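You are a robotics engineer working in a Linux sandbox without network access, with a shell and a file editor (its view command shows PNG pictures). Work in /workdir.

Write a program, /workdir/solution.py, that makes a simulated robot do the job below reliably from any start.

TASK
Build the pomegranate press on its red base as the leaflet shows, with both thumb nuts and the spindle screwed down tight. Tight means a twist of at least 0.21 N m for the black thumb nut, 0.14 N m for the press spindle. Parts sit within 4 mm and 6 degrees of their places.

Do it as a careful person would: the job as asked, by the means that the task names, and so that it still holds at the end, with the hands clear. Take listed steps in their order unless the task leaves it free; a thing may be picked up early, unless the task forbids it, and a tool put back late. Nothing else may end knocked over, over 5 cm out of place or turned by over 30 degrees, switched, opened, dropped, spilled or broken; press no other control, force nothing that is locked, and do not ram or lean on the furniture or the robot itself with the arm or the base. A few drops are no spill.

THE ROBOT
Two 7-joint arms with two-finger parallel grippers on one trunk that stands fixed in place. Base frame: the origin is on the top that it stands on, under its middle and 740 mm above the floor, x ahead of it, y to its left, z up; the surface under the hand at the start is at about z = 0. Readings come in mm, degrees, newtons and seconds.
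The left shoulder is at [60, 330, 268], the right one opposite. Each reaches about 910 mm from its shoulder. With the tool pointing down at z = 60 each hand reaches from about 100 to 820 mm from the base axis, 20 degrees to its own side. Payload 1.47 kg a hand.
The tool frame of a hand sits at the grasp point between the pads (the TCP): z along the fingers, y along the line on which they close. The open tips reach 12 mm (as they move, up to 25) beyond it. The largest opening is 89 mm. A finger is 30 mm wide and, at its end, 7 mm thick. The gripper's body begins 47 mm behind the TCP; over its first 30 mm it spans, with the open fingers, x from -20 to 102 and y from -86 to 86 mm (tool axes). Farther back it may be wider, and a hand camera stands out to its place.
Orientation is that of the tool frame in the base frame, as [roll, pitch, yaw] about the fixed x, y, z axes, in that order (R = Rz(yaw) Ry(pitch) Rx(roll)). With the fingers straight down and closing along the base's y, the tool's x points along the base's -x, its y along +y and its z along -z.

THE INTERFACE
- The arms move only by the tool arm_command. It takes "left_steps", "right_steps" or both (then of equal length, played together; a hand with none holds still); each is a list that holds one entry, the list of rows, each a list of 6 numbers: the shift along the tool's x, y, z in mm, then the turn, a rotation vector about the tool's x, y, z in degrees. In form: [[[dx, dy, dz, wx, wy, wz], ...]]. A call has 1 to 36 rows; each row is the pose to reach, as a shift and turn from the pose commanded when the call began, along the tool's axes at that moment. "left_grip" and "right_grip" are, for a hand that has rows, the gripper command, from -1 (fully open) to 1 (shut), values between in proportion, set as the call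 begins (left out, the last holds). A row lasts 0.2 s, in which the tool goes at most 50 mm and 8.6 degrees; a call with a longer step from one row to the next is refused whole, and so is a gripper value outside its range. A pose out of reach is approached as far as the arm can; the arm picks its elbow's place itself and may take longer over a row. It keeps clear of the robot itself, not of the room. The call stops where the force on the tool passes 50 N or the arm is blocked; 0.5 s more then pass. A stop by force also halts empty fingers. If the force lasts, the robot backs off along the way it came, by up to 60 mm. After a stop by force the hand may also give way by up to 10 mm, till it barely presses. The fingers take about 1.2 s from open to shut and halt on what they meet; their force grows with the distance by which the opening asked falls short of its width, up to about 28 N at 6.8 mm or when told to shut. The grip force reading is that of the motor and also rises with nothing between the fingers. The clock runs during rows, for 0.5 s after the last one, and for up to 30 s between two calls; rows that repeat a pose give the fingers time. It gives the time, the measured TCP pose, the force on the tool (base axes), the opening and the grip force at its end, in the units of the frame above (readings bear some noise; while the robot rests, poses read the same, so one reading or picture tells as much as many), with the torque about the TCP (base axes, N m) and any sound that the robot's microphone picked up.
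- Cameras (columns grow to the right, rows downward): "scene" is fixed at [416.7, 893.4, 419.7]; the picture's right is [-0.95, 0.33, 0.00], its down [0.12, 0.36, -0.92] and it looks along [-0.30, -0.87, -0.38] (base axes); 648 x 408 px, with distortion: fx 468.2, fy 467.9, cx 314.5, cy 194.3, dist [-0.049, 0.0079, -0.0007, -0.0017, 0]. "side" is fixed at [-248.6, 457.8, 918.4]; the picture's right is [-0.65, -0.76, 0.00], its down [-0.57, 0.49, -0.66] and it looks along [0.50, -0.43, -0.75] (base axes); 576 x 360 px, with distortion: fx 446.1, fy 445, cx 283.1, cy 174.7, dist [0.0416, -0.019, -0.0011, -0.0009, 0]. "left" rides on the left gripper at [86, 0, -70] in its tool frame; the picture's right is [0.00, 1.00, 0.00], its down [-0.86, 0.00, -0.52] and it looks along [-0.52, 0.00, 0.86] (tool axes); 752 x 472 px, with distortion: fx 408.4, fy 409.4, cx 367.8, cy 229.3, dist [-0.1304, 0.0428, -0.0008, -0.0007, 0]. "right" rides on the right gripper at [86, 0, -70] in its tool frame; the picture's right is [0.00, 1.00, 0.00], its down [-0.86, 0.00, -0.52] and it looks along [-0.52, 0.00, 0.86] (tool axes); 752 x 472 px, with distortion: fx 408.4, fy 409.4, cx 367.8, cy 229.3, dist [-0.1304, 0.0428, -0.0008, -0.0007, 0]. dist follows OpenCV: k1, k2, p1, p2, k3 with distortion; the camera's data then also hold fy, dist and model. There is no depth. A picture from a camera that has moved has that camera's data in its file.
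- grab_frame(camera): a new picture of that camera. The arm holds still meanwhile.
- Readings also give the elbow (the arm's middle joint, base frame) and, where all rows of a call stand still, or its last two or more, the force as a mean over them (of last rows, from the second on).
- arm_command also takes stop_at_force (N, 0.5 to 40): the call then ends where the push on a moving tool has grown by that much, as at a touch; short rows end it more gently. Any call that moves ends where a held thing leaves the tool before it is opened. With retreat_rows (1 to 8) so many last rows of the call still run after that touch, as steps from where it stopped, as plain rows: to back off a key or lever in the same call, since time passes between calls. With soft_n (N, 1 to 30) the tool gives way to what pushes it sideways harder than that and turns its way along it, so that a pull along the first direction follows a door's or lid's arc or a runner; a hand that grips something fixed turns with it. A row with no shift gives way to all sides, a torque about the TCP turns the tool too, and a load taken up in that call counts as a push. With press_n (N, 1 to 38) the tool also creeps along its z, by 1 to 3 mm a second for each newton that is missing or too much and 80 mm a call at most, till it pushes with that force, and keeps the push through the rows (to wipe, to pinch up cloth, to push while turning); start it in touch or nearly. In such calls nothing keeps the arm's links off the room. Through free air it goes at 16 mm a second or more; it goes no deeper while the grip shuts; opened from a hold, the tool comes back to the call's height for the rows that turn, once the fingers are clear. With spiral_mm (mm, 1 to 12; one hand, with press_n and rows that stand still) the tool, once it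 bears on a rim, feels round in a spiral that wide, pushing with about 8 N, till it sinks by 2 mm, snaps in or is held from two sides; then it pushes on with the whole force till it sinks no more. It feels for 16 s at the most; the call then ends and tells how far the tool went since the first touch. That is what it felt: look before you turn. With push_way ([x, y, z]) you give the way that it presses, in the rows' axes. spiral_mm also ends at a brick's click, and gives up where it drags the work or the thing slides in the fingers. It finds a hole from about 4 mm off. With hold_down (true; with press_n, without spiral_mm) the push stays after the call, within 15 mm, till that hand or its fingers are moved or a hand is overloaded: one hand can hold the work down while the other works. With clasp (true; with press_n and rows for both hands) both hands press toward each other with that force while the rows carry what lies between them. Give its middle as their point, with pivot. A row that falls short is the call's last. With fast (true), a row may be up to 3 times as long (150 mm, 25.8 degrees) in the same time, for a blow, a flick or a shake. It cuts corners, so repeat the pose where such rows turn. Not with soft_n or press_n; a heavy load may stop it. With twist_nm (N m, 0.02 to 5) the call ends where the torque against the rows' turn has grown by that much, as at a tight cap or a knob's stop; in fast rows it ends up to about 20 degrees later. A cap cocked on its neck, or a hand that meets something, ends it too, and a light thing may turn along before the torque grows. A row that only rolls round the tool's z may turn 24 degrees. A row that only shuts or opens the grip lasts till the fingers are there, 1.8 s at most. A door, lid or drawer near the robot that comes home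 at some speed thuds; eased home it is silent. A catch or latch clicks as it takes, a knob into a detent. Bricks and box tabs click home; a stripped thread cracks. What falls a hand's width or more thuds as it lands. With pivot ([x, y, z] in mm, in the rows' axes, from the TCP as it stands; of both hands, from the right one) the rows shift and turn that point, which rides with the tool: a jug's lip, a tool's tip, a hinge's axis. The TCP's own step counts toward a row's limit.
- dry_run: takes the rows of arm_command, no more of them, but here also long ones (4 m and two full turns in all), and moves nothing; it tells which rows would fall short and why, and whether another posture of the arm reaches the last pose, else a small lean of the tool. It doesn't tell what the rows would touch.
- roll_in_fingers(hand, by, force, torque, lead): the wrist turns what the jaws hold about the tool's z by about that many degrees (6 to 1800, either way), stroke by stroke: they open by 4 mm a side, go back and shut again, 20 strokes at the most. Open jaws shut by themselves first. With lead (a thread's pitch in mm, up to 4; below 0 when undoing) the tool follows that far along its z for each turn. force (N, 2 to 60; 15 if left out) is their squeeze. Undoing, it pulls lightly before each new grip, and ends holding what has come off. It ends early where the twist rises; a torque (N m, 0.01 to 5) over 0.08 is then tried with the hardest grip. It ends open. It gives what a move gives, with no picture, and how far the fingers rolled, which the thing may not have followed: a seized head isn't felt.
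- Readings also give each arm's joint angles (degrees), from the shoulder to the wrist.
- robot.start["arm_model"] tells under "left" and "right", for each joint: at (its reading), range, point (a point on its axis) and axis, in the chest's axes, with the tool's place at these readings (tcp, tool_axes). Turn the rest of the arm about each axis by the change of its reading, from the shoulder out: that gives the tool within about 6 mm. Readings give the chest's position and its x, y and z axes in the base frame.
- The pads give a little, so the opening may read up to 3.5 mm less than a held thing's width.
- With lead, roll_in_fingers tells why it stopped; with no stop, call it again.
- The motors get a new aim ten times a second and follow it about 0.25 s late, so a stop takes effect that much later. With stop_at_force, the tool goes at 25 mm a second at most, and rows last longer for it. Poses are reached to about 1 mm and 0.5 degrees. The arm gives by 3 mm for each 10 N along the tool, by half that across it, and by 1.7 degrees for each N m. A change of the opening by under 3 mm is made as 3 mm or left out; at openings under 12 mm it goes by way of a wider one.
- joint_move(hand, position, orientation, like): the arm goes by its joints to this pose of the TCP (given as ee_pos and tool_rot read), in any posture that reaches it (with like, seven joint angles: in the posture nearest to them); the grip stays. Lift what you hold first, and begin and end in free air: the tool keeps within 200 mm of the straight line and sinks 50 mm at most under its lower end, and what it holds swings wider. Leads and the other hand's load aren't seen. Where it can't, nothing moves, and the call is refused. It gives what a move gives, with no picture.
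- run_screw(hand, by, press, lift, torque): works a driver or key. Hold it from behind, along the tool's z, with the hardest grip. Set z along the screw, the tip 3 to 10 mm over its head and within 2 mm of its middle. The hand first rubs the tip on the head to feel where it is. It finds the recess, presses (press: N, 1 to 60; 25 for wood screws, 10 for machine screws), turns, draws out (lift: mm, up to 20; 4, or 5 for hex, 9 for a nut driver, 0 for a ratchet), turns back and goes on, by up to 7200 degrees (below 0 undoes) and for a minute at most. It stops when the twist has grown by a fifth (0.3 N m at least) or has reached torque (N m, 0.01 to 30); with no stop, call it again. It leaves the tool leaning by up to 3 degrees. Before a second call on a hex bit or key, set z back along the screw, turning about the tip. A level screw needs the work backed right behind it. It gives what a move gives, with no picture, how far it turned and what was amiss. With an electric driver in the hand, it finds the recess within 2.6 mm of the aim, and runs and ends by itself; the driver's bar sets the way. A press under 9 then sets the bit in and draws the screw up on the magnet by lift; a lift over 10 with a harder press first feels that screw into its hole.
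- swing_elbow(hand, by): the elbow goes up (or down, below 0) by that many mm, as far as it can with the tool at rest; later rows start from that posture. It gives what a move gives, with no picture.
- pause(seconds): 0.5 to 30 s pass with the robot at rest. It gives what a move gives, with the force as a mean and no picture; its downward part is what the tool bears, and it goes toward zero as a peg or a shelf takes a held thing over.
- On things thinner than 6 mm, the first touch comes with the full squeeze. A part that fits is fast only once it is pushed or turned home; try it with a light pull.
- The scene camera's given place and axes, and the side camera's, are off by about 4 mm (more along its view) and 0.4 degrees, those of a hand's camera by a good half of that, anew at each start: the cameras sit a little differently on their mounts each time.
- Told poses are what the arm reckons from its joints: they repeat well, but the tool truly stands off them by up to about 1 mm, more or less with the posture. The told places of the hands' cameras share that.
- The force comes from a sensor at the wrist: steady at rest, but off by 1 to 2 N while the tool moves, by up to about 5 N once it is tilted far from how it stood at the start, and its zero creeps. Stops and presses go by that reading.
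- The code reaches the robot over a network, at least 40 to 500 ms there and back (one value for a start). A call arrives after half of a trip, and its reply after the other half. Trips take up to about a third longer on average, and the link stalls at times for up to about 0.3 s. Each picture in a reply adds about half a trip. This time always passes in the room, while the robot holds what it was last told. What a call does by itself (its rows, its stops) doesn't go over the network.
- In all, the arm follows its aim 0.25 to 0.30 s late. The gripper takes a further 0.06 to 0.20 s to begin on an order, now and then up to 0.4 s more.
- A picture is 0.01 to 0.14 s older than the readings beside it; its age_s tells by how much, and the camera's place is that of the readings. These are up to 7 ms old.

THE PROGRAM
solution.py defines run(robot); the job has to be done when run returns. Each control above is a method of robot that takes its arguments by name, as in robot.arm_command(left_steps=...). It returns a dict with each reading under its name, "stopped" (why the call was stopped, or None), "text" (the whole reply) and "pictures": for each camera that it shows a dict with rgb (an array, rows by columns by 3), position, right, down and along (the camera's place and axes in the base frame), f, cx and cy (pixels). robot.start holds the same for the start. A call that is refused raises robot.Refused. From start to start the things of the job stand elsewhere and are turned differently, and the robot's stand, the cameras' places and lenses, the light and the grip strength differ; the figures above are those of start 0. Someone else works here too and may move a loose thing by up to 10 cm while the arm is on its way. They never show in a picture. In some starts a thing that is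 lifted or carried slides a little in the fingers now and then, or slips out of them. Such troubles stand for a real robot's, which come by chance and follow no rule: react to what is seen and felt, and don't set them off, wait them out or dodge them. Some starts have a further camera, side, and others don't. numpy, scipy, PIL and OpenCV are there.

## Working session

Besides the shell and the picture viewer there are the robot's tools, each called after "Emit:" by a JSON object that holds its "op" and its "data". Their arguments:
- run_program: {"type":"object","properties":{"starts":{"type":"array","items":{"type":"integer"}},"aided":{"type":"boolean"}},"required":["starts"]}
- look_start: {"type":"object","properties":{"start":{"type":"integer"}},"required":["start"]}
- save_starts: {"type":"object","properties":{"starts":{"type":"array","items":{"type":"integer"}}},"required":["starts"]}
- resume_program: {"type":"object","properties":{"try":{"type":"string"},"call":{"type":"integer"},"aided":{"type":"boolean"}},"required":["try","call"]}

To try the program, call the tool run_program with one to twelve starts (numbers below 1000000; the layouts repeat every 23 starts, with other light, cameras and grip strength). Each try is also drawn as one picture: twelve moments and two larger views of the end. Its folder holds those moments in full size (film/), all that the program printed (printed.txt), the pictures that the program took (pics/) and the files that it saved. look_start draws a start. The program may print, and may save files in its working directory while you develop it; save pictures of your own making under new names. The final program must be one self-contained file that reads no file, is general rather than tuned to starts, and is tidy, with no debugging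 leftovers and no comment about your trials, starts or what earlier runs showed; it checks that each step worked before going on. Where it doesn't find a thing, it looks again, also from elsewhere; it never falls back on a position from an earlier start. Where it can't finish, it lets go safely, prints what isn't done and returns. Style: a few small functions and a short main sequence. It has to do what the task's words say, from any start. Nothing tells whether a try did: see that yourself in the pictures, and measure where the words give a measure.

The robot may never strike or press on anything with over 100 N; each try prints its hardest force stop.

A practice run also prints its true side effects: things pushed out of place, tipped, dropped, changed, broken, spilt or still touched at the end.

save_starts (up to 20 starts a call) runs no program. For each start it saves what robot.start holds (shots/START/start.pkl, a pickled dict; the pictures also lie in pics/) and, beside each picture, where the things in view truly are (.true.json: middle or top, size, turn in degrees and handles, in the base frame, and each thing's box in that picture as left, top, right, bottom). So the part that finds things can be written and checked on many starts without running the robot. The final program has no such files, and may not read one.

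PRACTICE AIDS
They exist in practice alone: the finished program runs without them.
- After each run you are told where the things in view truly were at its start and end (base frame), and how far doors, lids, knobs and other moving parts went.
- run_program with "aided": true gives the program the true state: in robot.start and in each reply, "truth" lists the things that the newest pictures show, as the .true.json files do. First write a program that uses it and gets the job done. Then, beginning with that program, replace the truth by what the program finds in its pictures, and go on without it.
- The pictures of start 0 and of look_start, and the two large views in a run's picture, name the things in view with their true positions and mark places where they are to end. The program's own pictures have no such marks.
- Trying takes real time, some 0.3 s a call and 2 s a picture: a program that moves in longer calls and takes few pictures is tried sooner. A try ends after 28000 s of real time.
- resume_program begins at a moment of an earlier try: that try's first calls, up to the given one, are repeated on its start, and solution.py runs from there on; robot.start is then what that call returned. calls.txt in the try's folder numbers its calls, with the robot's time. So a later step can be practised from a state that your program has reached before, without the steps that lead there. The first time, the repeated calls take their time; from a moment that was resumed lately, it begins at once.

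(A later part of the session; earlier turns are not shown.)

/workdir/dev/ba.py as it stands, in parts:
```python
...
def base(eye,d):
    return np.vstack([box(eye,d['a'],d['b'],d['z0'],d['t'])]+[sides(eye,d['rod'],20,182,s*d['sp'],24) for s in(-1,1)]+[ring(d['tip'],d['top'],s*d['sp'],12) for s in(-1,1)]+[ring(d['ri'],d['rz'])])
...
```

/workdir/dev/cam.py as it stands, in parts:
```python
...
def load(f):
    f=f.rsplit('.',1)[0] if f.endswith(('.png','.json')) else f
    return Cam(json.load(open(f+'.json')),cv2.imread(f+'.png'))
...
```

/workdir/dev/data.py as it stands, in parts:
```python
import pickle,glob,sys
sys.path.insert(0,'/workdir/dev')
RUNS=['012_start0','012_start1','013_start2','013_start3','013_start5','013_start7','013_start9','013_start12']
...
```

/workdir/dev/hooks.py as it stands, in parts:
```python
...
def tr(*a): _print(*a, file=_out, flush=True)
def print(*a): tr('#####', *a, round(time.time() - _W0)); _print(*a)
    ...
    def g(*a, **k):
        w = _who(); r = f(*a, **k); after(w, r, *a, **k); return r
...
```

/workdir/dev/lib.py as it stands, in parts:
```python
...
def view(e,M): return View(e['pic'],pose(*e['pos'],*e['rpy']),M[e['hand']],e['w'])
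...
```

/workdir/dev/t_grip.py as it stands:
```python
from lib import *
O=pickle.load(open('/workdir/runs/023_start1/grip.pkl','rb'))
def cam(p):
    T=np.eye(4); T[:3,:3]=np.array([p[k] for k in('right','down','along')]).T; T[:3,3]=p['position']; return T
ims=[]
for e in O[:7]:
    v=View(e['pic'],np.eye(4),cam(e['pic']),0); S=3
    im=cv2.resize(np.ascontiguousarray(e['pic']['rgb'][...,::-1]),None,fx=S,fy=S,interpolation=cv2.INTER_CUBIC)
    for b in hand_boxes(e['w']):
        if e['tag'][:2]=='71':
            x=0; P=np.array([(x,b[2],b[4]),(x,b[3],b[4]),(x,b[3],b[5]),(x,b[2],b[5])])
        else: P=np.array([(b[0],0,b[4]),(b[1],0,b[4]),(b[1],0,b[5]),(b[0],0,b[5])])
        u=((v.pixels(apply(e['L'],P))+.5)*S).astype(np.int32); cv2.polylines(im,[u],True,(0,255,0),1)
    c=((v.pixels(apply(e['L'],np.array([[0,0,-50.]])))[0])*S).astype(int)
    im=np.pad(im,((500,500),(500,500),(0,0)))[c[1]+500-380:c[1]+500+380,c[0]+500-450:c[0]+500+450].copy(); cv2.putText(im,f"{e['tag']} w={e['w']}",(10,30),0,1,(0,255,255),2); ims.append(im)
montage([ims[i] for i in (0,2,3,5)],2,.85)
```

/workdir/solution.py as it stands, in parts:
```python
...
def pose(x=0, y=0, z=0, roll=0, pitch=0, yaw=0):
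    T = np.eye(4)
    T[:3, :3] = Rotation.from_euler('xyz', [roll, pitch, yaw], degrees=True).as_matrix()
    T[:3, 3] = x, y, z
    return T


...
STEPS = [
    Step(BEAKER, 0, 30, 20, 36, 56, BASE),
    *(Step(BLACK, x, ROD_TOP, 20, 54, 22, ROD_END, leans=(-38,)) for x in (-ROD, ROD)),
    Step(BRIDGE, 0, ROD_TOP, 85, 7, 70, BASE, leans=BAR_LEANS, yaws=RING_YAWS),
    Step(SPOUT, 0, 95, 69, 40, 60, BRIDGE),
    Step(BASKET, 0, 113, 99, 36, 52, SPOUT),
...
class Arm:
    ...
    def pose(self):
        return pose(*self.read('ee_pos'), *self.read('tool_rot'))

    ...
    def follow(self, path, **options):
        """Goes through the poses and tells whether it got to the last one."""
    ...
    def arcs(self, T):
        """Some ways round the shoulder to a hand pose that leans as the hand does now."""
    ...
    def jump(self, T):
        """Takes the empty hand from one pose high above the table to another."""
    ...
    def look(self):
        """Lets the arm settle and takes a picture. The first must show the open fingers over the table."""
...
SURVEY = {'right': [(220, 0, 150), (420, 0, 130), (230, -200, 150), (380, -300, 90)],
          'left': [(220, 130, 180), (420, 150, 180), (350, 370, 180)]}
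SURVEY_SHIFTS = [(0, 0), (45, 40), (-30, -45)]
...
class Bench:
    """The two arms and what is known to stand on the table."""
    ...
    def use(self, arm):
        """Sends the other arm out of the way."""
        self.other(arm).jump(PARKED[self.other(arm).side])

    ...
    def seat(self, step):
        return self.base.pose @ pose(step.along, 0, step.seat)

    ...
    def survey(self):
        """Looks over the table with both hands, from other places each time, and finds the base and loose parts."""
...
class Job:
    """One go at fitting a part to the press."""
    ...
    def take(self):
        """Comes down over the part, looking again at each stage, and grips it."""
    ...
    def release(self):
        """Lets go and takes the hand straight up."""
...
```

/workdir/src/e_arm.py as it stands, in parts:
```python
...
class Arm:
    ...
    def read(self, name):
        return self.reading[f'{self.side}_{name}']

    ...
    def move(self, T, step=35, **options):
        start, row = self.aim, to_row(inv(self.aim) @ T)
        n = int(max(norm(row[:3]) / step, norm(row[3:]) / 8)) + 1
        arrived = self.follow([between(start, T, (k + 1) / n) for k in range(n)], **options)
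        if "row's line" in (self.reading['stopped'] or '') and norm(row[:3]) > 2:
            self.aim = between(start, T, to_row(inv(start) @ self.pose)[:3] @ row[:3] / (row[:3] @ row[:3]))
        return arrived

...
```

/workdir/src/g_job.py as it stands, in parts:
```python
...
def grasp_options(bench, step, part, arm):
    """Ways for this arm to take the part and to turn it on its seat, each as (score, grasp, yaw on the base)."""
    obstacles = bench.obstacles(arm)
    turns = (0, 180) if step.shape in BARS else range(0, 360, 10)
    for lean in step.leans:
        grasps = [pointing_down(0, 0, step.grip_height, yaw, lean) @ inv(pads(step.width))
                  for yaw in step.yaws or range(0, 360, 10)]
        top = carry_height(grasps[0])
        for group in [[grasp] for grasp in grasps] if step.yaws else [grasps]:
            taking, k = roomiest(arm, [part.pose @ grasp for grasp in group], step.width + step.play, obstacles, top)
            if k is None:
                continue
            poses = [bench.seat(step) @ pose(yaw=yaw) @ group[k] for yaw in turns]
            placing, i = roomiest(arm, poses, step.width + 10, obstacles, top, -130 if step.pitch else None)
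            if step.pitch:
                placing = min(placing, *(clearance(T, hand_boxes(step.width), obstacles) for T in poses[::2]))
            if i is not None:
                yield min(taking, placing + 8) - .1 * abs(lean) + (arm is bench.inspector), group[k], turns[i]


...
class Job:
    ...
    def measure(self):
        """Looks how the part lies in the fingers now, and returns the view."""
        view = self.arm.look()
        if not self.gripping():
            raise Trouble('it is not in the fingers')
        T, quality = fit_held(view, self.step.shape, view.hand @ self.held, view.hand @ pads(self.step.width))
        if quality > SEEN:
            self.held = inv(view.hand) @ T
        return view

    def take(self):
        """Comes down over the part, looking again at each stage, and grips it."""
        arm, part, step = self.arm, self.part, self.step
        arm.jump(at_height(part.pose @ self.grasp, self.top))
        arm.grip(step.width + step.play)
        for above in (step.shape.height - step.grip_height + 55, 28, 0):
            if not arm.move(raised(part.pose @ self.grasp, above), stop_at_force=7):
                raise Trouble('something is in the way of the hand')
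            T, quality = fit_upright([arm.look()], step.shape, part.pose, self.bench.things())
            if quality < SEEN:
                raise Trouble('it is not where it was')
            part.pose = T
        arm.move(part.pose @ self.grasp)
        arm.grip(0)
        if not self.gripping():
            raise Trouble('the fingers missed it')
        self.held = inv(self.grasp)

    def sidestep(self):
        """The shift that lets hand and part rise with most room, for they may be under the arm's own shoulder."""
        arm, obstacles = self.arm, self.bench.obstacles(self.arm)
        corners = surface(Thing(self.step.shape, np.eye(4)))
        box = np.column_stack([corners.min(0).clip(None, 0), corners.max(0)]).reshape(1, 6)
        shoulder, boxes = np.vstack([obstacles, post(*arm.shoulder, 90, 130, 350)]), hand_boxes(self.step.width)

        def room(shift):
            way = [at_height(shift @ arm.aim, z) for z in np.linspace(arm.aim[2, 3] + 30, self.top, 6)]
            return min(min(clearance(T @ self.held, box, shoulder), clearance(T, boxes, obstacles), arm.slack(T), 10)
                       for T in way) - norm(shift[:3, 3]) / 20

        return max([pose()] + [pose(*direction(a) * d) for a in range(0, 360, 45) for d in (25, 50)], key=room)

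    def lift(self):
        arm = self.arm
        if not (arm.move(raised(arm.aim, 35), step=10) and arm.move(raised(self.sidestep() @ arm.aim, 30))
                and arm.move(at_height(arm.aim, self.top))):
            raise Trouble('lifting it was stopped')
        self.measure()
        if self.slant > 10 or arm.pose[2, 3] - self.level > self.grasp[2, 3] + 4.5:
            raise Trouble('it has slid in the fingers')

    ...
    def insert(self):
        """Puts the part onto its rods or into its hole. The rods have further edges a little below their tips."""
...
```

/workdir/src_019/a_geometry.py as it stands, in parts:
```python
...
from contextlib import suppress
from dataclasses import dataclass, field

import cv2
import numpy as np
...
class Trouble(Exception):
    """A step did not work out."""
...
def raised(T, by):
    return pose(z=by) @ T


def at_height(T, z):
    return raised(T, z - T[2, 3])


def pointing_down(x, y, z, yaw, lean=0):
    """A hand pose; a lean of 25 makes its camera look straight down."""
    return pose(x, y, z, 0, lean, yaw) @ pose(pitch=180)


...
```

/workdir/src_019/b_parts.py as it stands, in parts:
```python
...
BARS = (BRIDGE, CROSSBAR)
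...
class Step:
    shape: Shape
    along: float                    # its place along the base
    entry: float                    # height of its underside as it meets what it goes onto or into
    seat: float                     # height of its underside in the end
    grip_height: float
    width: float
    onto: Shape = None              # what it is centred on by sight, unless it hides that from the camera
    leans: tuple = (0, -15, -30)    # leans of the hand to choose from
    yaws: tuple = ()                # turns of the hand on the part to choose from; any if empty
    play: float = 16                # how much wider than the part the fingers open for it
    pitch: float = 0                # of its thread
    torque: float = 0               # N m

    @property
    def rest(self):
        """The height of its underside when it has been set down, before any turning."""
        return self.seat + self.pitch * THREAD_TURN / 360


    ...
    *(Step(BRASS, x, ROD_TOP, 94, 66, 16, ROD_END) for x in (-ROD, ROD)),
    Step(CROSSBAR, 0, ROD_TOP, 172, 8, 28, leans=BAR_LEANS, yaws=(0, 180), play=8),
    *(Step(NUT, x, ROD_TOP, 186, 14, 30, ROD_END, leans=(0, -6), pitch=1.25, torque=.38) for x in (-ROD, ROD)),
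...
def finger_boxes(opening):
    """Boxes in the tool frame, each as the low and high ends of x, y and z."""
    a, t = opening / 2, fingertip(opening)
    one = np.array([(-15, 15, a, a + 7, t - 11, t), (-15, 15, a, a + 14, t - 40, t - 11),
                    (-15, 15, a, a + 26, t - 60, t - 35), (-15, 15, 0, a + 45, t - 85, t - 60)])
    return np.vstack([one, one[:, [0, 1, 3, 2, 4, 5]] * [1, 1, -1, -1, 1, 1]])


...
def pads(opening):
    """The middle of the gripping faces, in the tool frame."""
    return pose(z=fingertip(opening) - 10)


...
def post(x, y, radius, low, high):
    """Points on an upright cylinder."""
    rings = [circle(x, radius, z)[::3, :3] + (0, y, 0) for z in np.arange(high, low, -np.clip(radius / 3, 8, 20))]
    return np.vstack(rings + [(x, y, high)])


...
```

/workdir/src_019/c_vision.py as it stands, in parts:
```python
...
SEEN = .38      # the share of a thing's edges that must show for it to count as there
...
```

```bash
cd /workdir; sed -i 's/023_start1/024_start0/' dev/t_grip.py; python3 dev/t_grip.py
```

```text
(no output)
```

View /workdir/tmp/a.png

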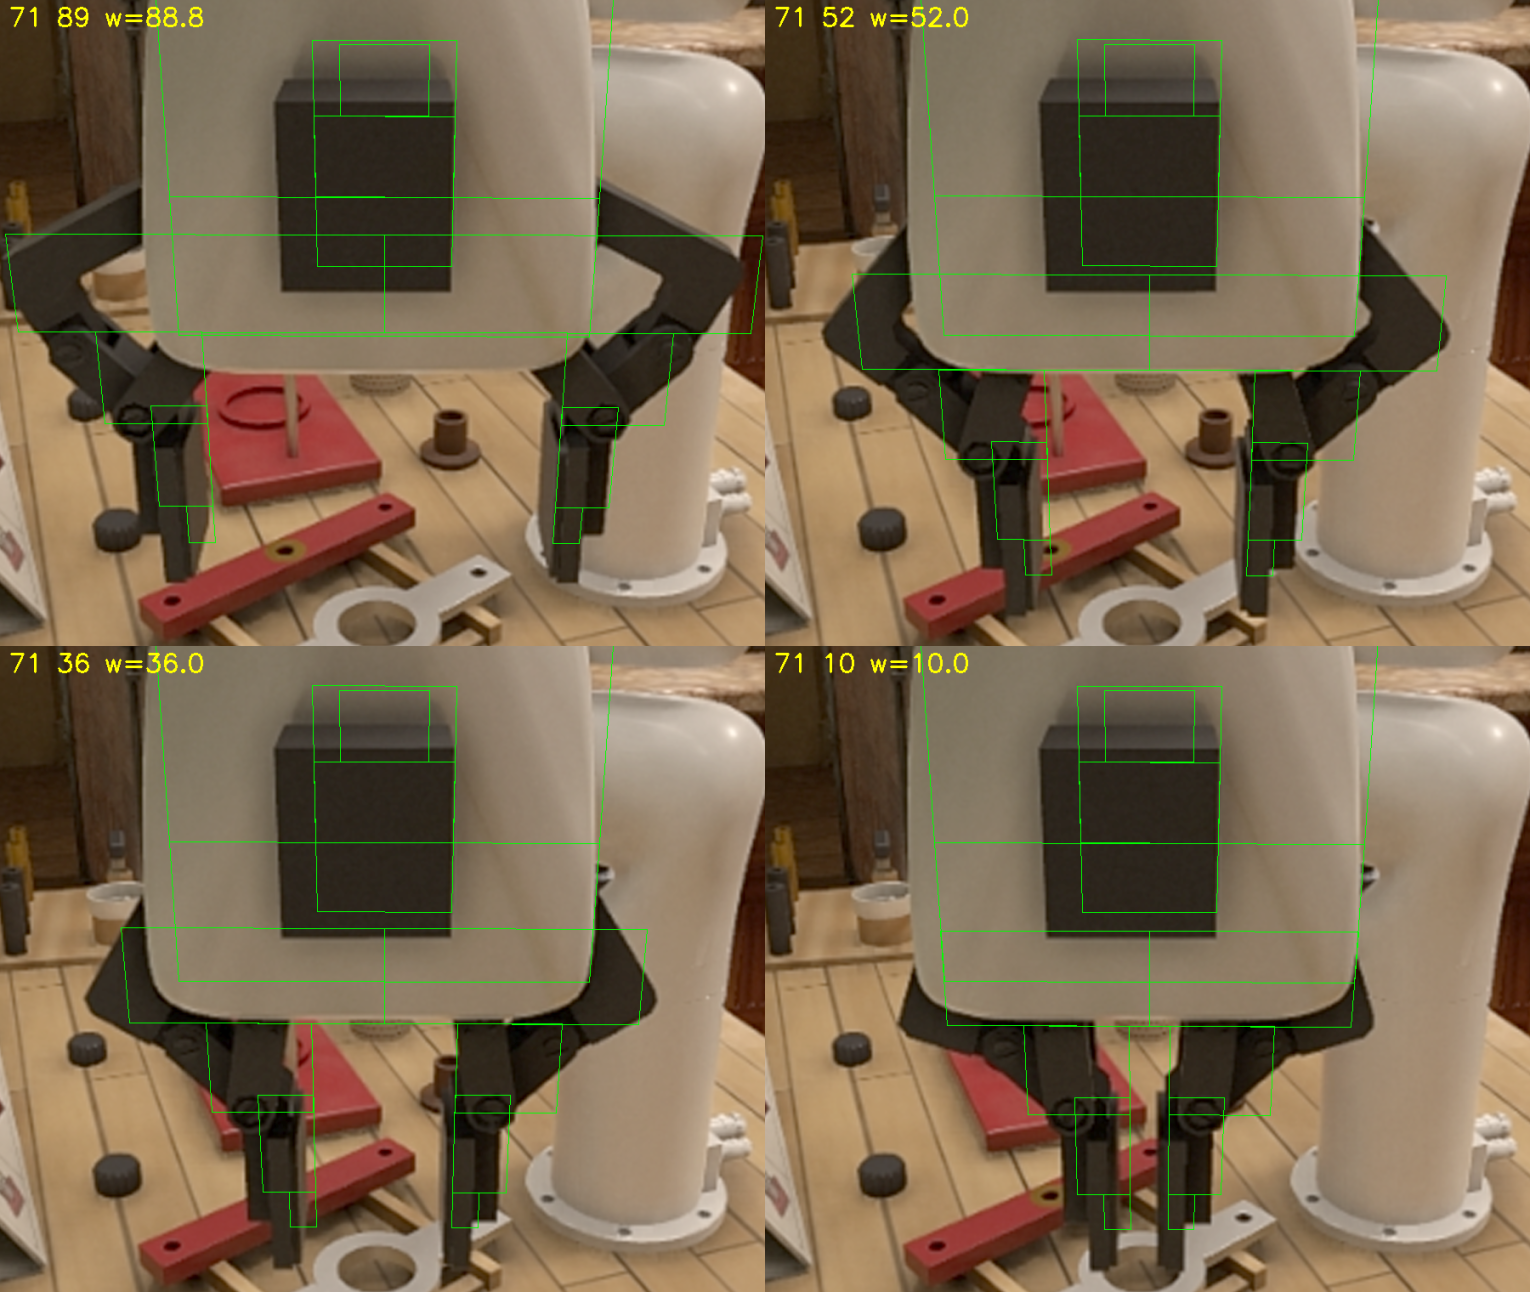

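```bash
cd /workdir; grep -h "fit measure" runs/019_*/trace.txt runs/02[12]_*/trace.txt | awk '{for(i=1;i<=NF;i++) if($i~/^q=/){q=substr($i,3)+0; n=""; for(j=3;j<i;j++) n=n" "$j; c[n]++; if(!(n in m)||q<m[n])m[n]=q; if(q<.5)l[n]++}} END{for(n in c) print n, c[n], "min", m[n], "low", l[n]+0}'; grep "fit measure.*q=0.[0-4]" runs/019_*/trace.txt runs/02[12]_*/trace.txt | cut -c1-220; cat dev/t_plan.py; cat dev/t_slip.py
```

```text
 crossbar 548 min 0.16 low 2
 thumb nut 66 min 0.52 low 0
 black spacer 132 min 0.71 low 0
 brass spacer 88 min 0.75 low 0
 spindle 32 min 0.75 low 0
 seed basket 36 min 0.74 low 0
 drip spout 37 min 0.75 low 0
 juice beaker 38 min 0.69 low 0
 plunger 36 min 0.64 low 0
 funnel bridge 446 min 0.62 low 0
runs/021_start7/trace.txt:    fit measure<lift crossbar q=0.16 [263.9 284.  233. ] yaw -30.9 tilt 1.8 moved [ 1.6 -1.   0.6] [ 0.1 -1.8  0.4] true-> [-2.7  1.9  3. ] tilt 22 yaw -31.0
runs/021_start7/trace.txt:    fit measure<carry crossbar q=0.17 [256.9  90.7 231.9] yaw 79.0 tilt 1.1 moved [ 0.8  0.7 -0.7] [ 0.1 -1.2  0.1] true-> [-0.9 -1.6  4.1] tilt 22 yaw 79.0
from lib import *
import json,time
def truth(s):
    T={}
    for f in glob.glob(f'/workdir/shots/{s}/pics/*.true.json'):
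        for t in json.load(open(f))['things']: T[t['name'],tuple(t['centre'])]=t
    return list(T.values())
def one(s):
    class Rb: start=pickle.load(open(f'/workdir/shots/{s}/start.pkl','rb'))
    b=Bench(Rb); ts=[Thing(NAMES[t['name']],tpose(t)) for t in truth(s) if t['name'] in NAMES]
    b.base=[t for t in ts if t.shape is BASE][0]; b.loose=[t for t in ts if t.shape is not BASE]; out=[]
    if heading(b.base.pose)>0: b.base.pose=b.base.pose@pose(yaw=180)
    x,y=b.base.pose[:2,3]; b.leaflet_foot=max([x+100]+[t.pose[0,3] for t in b.loose if abs(t.pose[1,3]-y)<190])+35
    for st in STEPS:
        if not b.parts(st.shape): out.append(st.shape.name[:5]+' ?'); continue
        p=min(b.parts(st.shape),key=lambda t:apart(t.pose,b.seat(st))); b.loose.remove(p)
        o=[(*x,a) for a in b.arms if b.other(a).polar(p.pose)[0]>270 for x in grasp_options(b,st,p,a)]
        if o:
            sc,g,y,a=max(o,key=lambda x:x[0]); b.inspector=a
            out.append(f"{st.shape.name.split()[-1][:2]} {a.side[0]}{round(tilt(g@pose(pitch=180)))}:{sc:.0f}"+('!' if sc<0 else ''))
        else: out.append(st.shape.name[:5]+' NONE')
        p.pose=b.seat(st); b.built.append(p)
    print(s,b.base.pose[:2,3],round(heading(b.base.pose)),' '.join(out),flush=True)
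if __name__=='__main__':
    for s in map(int,sys.argv[1:]): one(s)
from lib import *
SH={s.name:s for s in NAMES.values()}; W={st.shape.name:st.width for st in STEPS}; KEY={v.name:k for k,v in NAMES.items()}
out=[]
for s in (0,4,6,8,10,11,13,15,17,18,20,22):
    r=f'016_start{s}'; L=log(r); M=mounts(L)
    for i,e in enumerate(L):
        if e['tag'].startswith('measure') and e['fits'] and e['truth']:
            n,T,g,q=e['fits'][0]; ts=[t for t in e['truth'] if t['name']==KEY[n]]
            if not ts: continue
            S=SH[n]; c=apply(g,np.array([0,0,S.height/2])); t=min(ts,key=lambda t:norm(c-t['centre']))
            out.append(dict(s=s,i=i,tag=e['tag'],n=n,T=T,g=g,q=q,t=t,M=M,e={k:e[k] for k in('pic','hand','pos','rpy','w')}))
            err=t['centre']-apply(T if q>SEEN else g,np.array([0,0,S.height/2]))
            if n!='spindle' and (norm(t['centre']-c)>3 or norm(err)>2.8 or abs(t['tilt']-tilt(g))>4) or n=='spindle' and norm(err)>5.5: print(s,i,e['tag'],n,f'q{q:.2f} guess err',t['centre']-c,'fit err',err,'tilt',t['tilt'],round(tilt(g),1),round(tilt(T),1)); out[-1]['odd']=1
    del L
pickle.dump([o for k,o in enumerate(out) if o.get('odd') or k%6==0],open('/workdir/tmp/held.pkl','wb')); print(len(out))
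```

```bash
cd /workdir; for f in runs/01[6-9]_*/trace.txt runs/02[0-2]_*/trace.txt; do awk -v f=$(basename $(dirname $f)) '/^== /{part=$2" "$3; t0=""} /grip<take/{match($0,/t=[0-9.]+/); t0=substr($0,RSTART+2,RLENGTH-2)} /left the tool/{s=$0; sub(/ w .*stopped/," stopped",s); sub(/in row.*measured one/,"",s); print f, part, "gripped", t0, s}' $f; done | cut -c1-170; ls runs | grep -c "01[679]_"
```

```text
016_start10 thumb nut gripped 915.2   put_back<fit_part t=1016.4 l [481.3 105.6 242.1] 140.0 stopped  heard: thud
016_start18 plunger left gripped 525.6   swing<carry t=534.2 l [181.4 129.5 277.6] 68.2 stopped  heard: thud
017_start18 juice beaker gripped 95.8   put_back<fit_part t=117.4 r [  70.2 -142.9  192.9] -160.0 stopped  heard: thud
017_start19 juice beaker gripped 343.9   swing<put_back t=363.5 r [ 138.  -106.8  276.9] 169.8 stopped  heard: thud
017_start7 drip spout gripped 382.9   swing<carry t=390.9 r [ 301.8 -120.2  280.5] 149.2 stopped 
019_start16 brass spacer gripped 1181.1   lift<run t=1182.9 r [ 357.6 -349.3  124. ] 169.8 stopped 
019_start2 drip spout gripped 431.9   swing<carry t=443.6 r [289.4  -2.8 281.2] -164.3 stopped  heard: thud
019_start2 thumb nut gripped 1235.1   lift<run t=1239.4 l [358.7  95.9  96.6] 139.8 stopped 
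019_start7 crossbar left gripped 2000.3   lift<run t=2002.2 l [228.1 281.1  71.8] 138.5 stopped 
021_start16 funnel bridge gripped 111.7   enter<_run t=275.3 l [253.3 103.8 216.4] 137.1 stopped 
021_start7 crossbar left gripped 95.6   align<_run t=115.0 l [257.4  96.8 223.8] -101.1 stopped  heard: thud
36
```

```bash
cd /workdir; python3 - <<'E'
def sub(p,a,b):
    s=open(p).read(); assert s.count(a)==1,(p,a,s.count(a)); open(p,'w').write(s.replace(a,b))
sub('src/b_parts.py',"(-15, 15, 0, a + 45, t - 85, t - 60)])","(-15, 15, 0, .8 * a + 53, t - 85, t - 60)])")
sub('src/b_parts.py',"    play: float = 16 ","    shifts: tuple = (0,)            # places along the part to choose from for the grip\n    play: float = 16 ")
sub('src/b_parts.py',"yaws=(0, 180), play=8)","yaws=(0, 180), shifts=(0, -20, 20, -36, 36), play=8)")
sub('src/f_bench.py',"""    for lean in step.leans:
        grasps = [pointing_down(0, 0, step.grip_height""","""    for lean, shift in product(step.leans, step.shifts):
        grasps = [pointing_down(shift, 0, step.grip_height""")
sub('src/f_bench.py',"yield min(taking, placing + 8) - .1 * abs(lean) + (arm is bench.inspector), group[k], turns[i]","""awkward = .1 * abs(lean) + .15 * abs(shift) - (arm is bench.inspector)
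                yield min(taking, placing + 8) - awkward, group[k], turns[i]""")
sub('src/a_geometry.py',"from dataclasses import dataclass, field\n","from dataclasses import dataclass, field\nfrom itertools import product\n")
sub('src/g_job.py',"""        if quality > SEEN:
            self.held = inv(view.hand) @ T
        return view""","""        if quality < SEEN:
            raise Trouble('it has shifted in the fingers')
        self.held = inv(view.hand) @ T
        return view""")
sub('src/g_job.py',"""        if not (arm.move(raised(arm.aim, 35), step=10) and arm.move(raised(self.sidestep() @ arm.aim, 30))
                and arm.move(at_height(arm.aim, self.top))):""","""        if not (arm.move(raised(arm.aim, 6 if self.step.shape in BARS else 35), step=10)
                and arm.move(raised(self.sidestep() @ arm.aim, 30)) and arm.move(at_height(arm.aim, self.top))):""")
sub('src/g_job.py',"np.vstack([obstacles, post(*arm.shoulder, 90, 130, 350)])","np.vstack([obstacles, post(*arm.shoulder, 90, 50, 350)])")
E
timeout 550 python3 dev/t_plan.py $(seq 0 22)
```

```text
0 [236.  93.] -89 be r30:15 sp r38:10 sp r38:17 br l12:14 sp r0:14 ba r0:15 pl l15:8 sp r0:17 sp r0:18 cr l6:16 nu l0:8 nu l0:11 sp r0:20
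1 [255. 122.] -90 be r30:15 sp r38:11 sp r38:17 br l6:16 sp l0:15 ba l0:21 pl l0:13 sp r0:17 sp r0:18 cr l0:17 nu l0:6 nu l0:13 sp r0:20
2 [245. 104.] -84 be r30:15 sp r38:17 sp r38:17 br l6:16 sp r0:14 ba r15:18 pl l15:8 sp r0:17 sp r0:18 cr l0:17 nu l0:10 nu r0:7 sp r6:20
3 [308. 170.] -101 be r0:15 sp r38:16 sp r38:17 br l6:15 sp l0:15 ba l0:21 pl l15:9 sp r0:17 sp r0:18 cr l12:15 nu l0:5 nu l0:9 sp r0:20
4 [242. 111.] -86 be r0:17 sp r38:17 sp r38:17 br l6:15 sp r0:14 ba r0:7 pl l0:12 sp r0:17 sp r0:18 cr l6:15 nu l0:12 nu l0:8 sp r0:20
5 [244. 113.] -95 be r30:15 sp r38:17 sp r38:17 br l12:13 sp r0:14 ba r0:20 pl l15:8 sp r0:17 sp r0:18 cr l18:13 nu l0:13 nu r0:12 sp r0:21
6 [256.  89.] -94 be r30:15 sp r38:17 sp r38:17 br l12:12 sp r0:14 ba r0:20 pl l0:12 sp r0:17 sp r0:18 cr l12:15 nu l0:13 nu l0:10 sp r6:19
7 [256.  90.] -101 be r30:15 sp r38:17 sp r38:17 br l6:15 sp r0:14 ba l15:17 pl l15:9 sp r0:17 sp r0:18 cr l12:15 nu l0:13 nu l0:11 sp r6:19
8 [240.  94.] -97 be r30:15 sp r38:12 sp r38:17 br l6:16 sp r0:14 ba r15:18 pl l15:8 sp r0:17 sp r0:18 cr l0:17 nu l0:10 nu r0:12 sp r0:21
9 [241. 117.] -88 be r30:15 sp r38:17 sp r38:17 br l12:14 sp r0:14 ba l15:16 pl l15:9 sp r0:17 sp r0:18 cr l12:15 nu l0:6 nu r0:12 sp r6:20
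10 [375. 130.] -90 be r0:20 sp r38:17 sp r38:17 br l6:16 sp l0:15 ba l0:21 pl l15:9 sp r0:17 sp r0:18 cr l0:17 nu l0:10 nu l0:8 sp r0:20
11 [267. 111.] -89 be r30:15 sp r38:15 sp r38:17 br l6:16 sp r0:14 ba r0:21 pl l0:12 sp r0:17 sp r0:18 cr l0:17 nu l6:9 nu l0:10 sp r0:20
12 [297. 148.] -96 be r30:15 sp r38:17 sp r38:17 br l6:16 sp l0:15 ba l15:18 pl l15:9 sp r0:17 sp r0:18 cr l12:15 nu l0:13 nu l0:7 sp r0:20
13 [253.  86.] -91 be r30:15 sp r38:17 sp r38:17 br l6:16 sp r0:14 ba r15:17 pl l30:6 sp r0:17 sp r0:18 cr l0:17 nu l0:13 nu l0:13 sp r6:19
14 [243. 141.] -91 be r30:15 sp r38:17 sp r38:17 br l6:15 sp r0:14 ba l0:16 pl l15:9 sp r0:17 sp r0:18 cr l0:17 nu l0:9 nu l0:13 sp r0:15
15 [254. 115.] -81 be r0:20 sp r38:17 sp r38:17 br l0:14 sp r0:14 ba r15:18 pl l15:8 sp r0:17 sp r0:18 cr r18:15 nu l0:12 nu l0:11 sp r6:19
16 [251.  97.] -84 be r30:15 sp r38:17 sp r38:17 br l6:16 sp r0:14 ba l0:20 pl l15:9 sp r0:17 sp r0:18 cr l0:17 nu l0:8 nu l0:13 sp r6:19
17 [248. 135.] -100 be l0:20 sp l38:17 sp l38:17 br l12:14 sp r0:14 ba r15:18 pl l0:12 sp r0:17 sp r0:18 cr l12:15 nu l0:7 nu l0:13 sp r0:20
18 [270. 128.] -93 be r30:15 sp r38:17 sp r38:17 br l6:16 sp r0:14 ba r0:19 pl l15:8 sp r0:17 sp r0:18 cr l6:-3! nu l6:3 nu r0:4 sp r6:20
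19 [241. 108.] -95 be r0:20 sp r38:17 sp r38:17 br l6:16 sp r0:14 ba l0:17 pl l15:9 sp r0:17 sp r0:18 cr l0:17 nu l0:9 nu l0:13 sp r0:20
20 [232. 113.] -91 be r30:15 sp r38:5 sp r38:13 br l6:4 sp l0:15 ba l0:11 pl l15:9 sp r0:17 sp r0:18 cr l18:-2! nu l0:12 nu r0:8 sp r0:21
21 [241. 138.] -93 be r30:15 sp r38:9 sp r38:17 br l6:15 sp l0:15 ba l0:17 pl l15:9 sp r0:17 sp r0:18 cr l0:17 nu l0:10 nu l0:13 sp r0:17
22 [234. 139.] -87 be r30:15 sp r38:17 sp r38:17 br l6:16 sp r0:14 ba r0:21 pl r0:13 sp r15:17 sp r0:18 cr l0:17 nu l0:12 nu l0:13 sp r0:10Traceback (most recent call last):
  File "<stdin>", line 6, in <module>
  File "<stdin>", line 2, in sub
AssertionError: ('src/f_bench.py', '    for lean in step.leans:\n        grasps = [pointing_down(0, 0, step.grip_height', 0)
```

```bash
cd /workdir; cat > dev/sub.py <<'E'
def sub(p,a,b):
    p='/workdir/'+p; s=open(p).read(); assert s.count(a)==1,(p,a,s.count(a)); open(p,'w').write(s.replace(a,b))
E
python3 - <<'E'
import sys; sys.path.insert(0,'/workdir/dev')
from sub import sub
sub('src/f_bench.py',"    for lean in step.leans:\n        grasps","    for lean, shift in product(step.leans, step.shifts):\n        grasps") if 0 else None
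print(repr([l for l in open('/workdir/src/f_bench.py').read().split('\n') if 'lean' in l]))
E
grep -n "shifts\|.8 \* a" src/*.py
```

```text
['        # The leaflet leans back from behind the farthest thing in front of the base.']
src/b_parts.py:46:    shifts: tuple = (0,)            # places along the part to choose from for the grip
src/b_parts.py:68:    Step(CROSSBAR, 0, ROD_TOP, 172, 8, 28, leans=BAR_LEANS, yaws=(0, 180), shifts=(0, -20, 20, -36, 36), play=8),
src/b_parts.py:88:                    (-15, 15, a, a + 26, t - 60, t - 35), (-15, 15, 0, .8 * a + 53, t - 85, t - 60)])
```

```bash
cd /workdir; grep -n "def grasp_options" src/*; python3 - <<'E'
import sys; sys.path.insert(0,'/workdir/dev')
from sub import sub
sub('src/g_job.py',"""    for lean in step.leans:
        grasps = [pointing_down(0, 0, step.grip_height""","""    for lean, shift in product(step.leans, step.shifts):
        grasps = [pointing_down(shift, 0, step.grip_height""")
sub('src/g_job.py',"yield min(taking, placing + 8) - .1 * abs(lean) + (arm is bench.inspector), group[k], turns[i]","""awkward = .1 * abs(lean) + .15 * abs(shift) - (arm is bench.inspector)
                yield min(taking, placing + 8) - awkward, group[k], turns[i]""")
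sub('src/a_geometry.py',"from dataclasses import dataclass, field\n","from dataclasses import dataclass, field\nfrom itertools import product\n")
sub('src/g_job.py',"""        if quality > SEEN:
            self.held = inv(view.hand) @ T
        return view""","""        if quality < SEEN:
            raise Trouble('it has shifted in the fingers')
        self.held = inv(view.hand) @ T
        return view""")
sub('src/g_job.py',"""        if not (arm.move(raised(arm.aim, 35), step=10) and arm.move(raised(self.sidestep() @ arm.aim, 30))
                and arm.move(at_height(arm.aim, self.top))):""","""        if not (arm.move(raised(arm.aim, 6 if self.step.shape in BARS else 35), step=10)
                and arm.move(raised(self.sidestep() @ arm.aim, 30)) and arm.move(at_height(arm.aim, self.top))):""")
sub('src/g_job.py',"np.vstack([obstacles, post(*arm.shoulder, 90, 130, 350)])","np.vstack([obstacles, post(*arm.shoulder, 90, 50, 350)])")
sub('dev/t_plan.py',""":{sc:.0f}"+""",""":{sc:.0f}"+(f"({(g@pads(st.width))[0,3]:.0f})" if abs((g@pads(st.width))[0,3])>1 else '')+""")
E
timeout 550 python3 dev/t_plan.py 5 7 15 18 20; python3 - <<'E'
import json,glob
for s in (18,20):
  T={}
  for f in glob.glob(f'/workdir/shots/{s}/pics/*.true.json'):
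    for t in json.load(open(f))['things']: T[t['name'],tuple(t['centre'])]=t
  print([(t['name'],t['centre'],t['yaw']) for t in T.values() if any(k in t['name'] for k in('bar','bridge','base'))])
E
```

```text
src/g_job.py:22:def grasp_options(bench, step, part, arm):
5 [244. 113.] -95 be r30:15 sp r38:17 sp r38:17 br l12:13 sp r0:14 ba r0:20 pl l15:8 sp r0:17 sp r0:18 cr l18:15(20) nu l0:13 nu r0:12 sp r0:21
7 [256.  90.] -101 be r30:15 sp r38:17 sp r38:17 br l6:15 sp r0:14 ba l15:17 pl l15:9 sp r0:17 sp r0:18 cr l12:15(20) nu l0:13 nu l0:11 sp r6:19
15 [254. 115.] -81 be r0:20 sp r38:17 sp r38:17 br l0:14 sp r0:14 ba r15:18 pl l15:8 sp r0:17 sp r0:18 cr r18:15 nu l0:12 nu l0:11 sp r6:19
18 [270. 128.] -93 be r30:15 sp r38:17 sp r38:17 br l6:16 sp r0:14 ba r0:19 pl l15:8 sp r0:17 sp r0:18 cr l18:7(36) nu l6:3 nu r0:4 sp r6:20
20 [232. 113.] -91 be r30:15 sp r38:5 sp r38:13 br l6:4 sp l0:15 ba l0:11 pl l15:9 sp r0:17 sp r0:18 cr l0:7(-36) nu l0:12 nu r0:8 sp r0:21
[('red press base', [270.0, 128.0, 97.0], -93.0), ('funnel bridge', [270.0, 370.0, 18.0], -2.0), ('red crossbar', [267.0, 285.0, 21.0], -2.0)]
[('red press base', [232.0, 113.0, 97.0], -91.0), ('funnel bridge', [358.0, 416.0, 18.0], 2.0), ('red crossbar', [362.0, 331.0, 21.0], 2.0)]
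```

```bash
cd /workdir; cat > dev/x_drop.py <<'E'

def _run(robot):
    bench = Bench(robot); bench.survey()
    rng = np.random.default_rng(int(abs(robot.start['right_ee_pos'][0] * 1000 + bench.base.pose[0, 3] * 1e4)))
    order = [STEPS[i] for i in (0, 4, 5, 6, 1, 7, 12, 10, 3, 9)]
    for step in order:
        try:
            job = Job(bench, step); arm = job.arm
            bench.use(arm); job.take()
            arm.move(raised(arm.aim, 35), step=10)
            u = rng.uniform(-.25, 1)
            arm.move(at_height(arm.aim, job.top if u > 0 else job.top + u * 600))
            if u > 0:
                place = at_height(bench.seat(step), 0) @ pose(yaw=job.yaw)
                way = next(arm.arcs(at_height(place @ job.grasp, job.top))); k = int(u * len(way))
                if k: arm.follow(way[:k])
                arm.follow(way[k:k + 4], **{f'{arm.side}_grip': -1.})
            tr('DROP', step.shape.name, round(u, 2), (arm.pose @ job.held)[:3, 3])
            job.release()
        except Trouble as t:
            print(step.shape.name, t); job.held = None; job.release()
    for k in range(2):
        for arm in bench.arms[::-1]:
            bench.use(arm)
            for x, y, yaw in SURVEY[arm.side]:
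                arm.jump(pointing_down(x + SURVEY_SHIFTS[k + 1][0], y + SURVEY_SHIFTS[k + 1][1], 300, yaw, 25)); arm.look()
E
cat src/*.py dev/hooks.py dev/x_drop.py > solution.py; python3 -m py_compile solution.py
```

```text
(no output)
```

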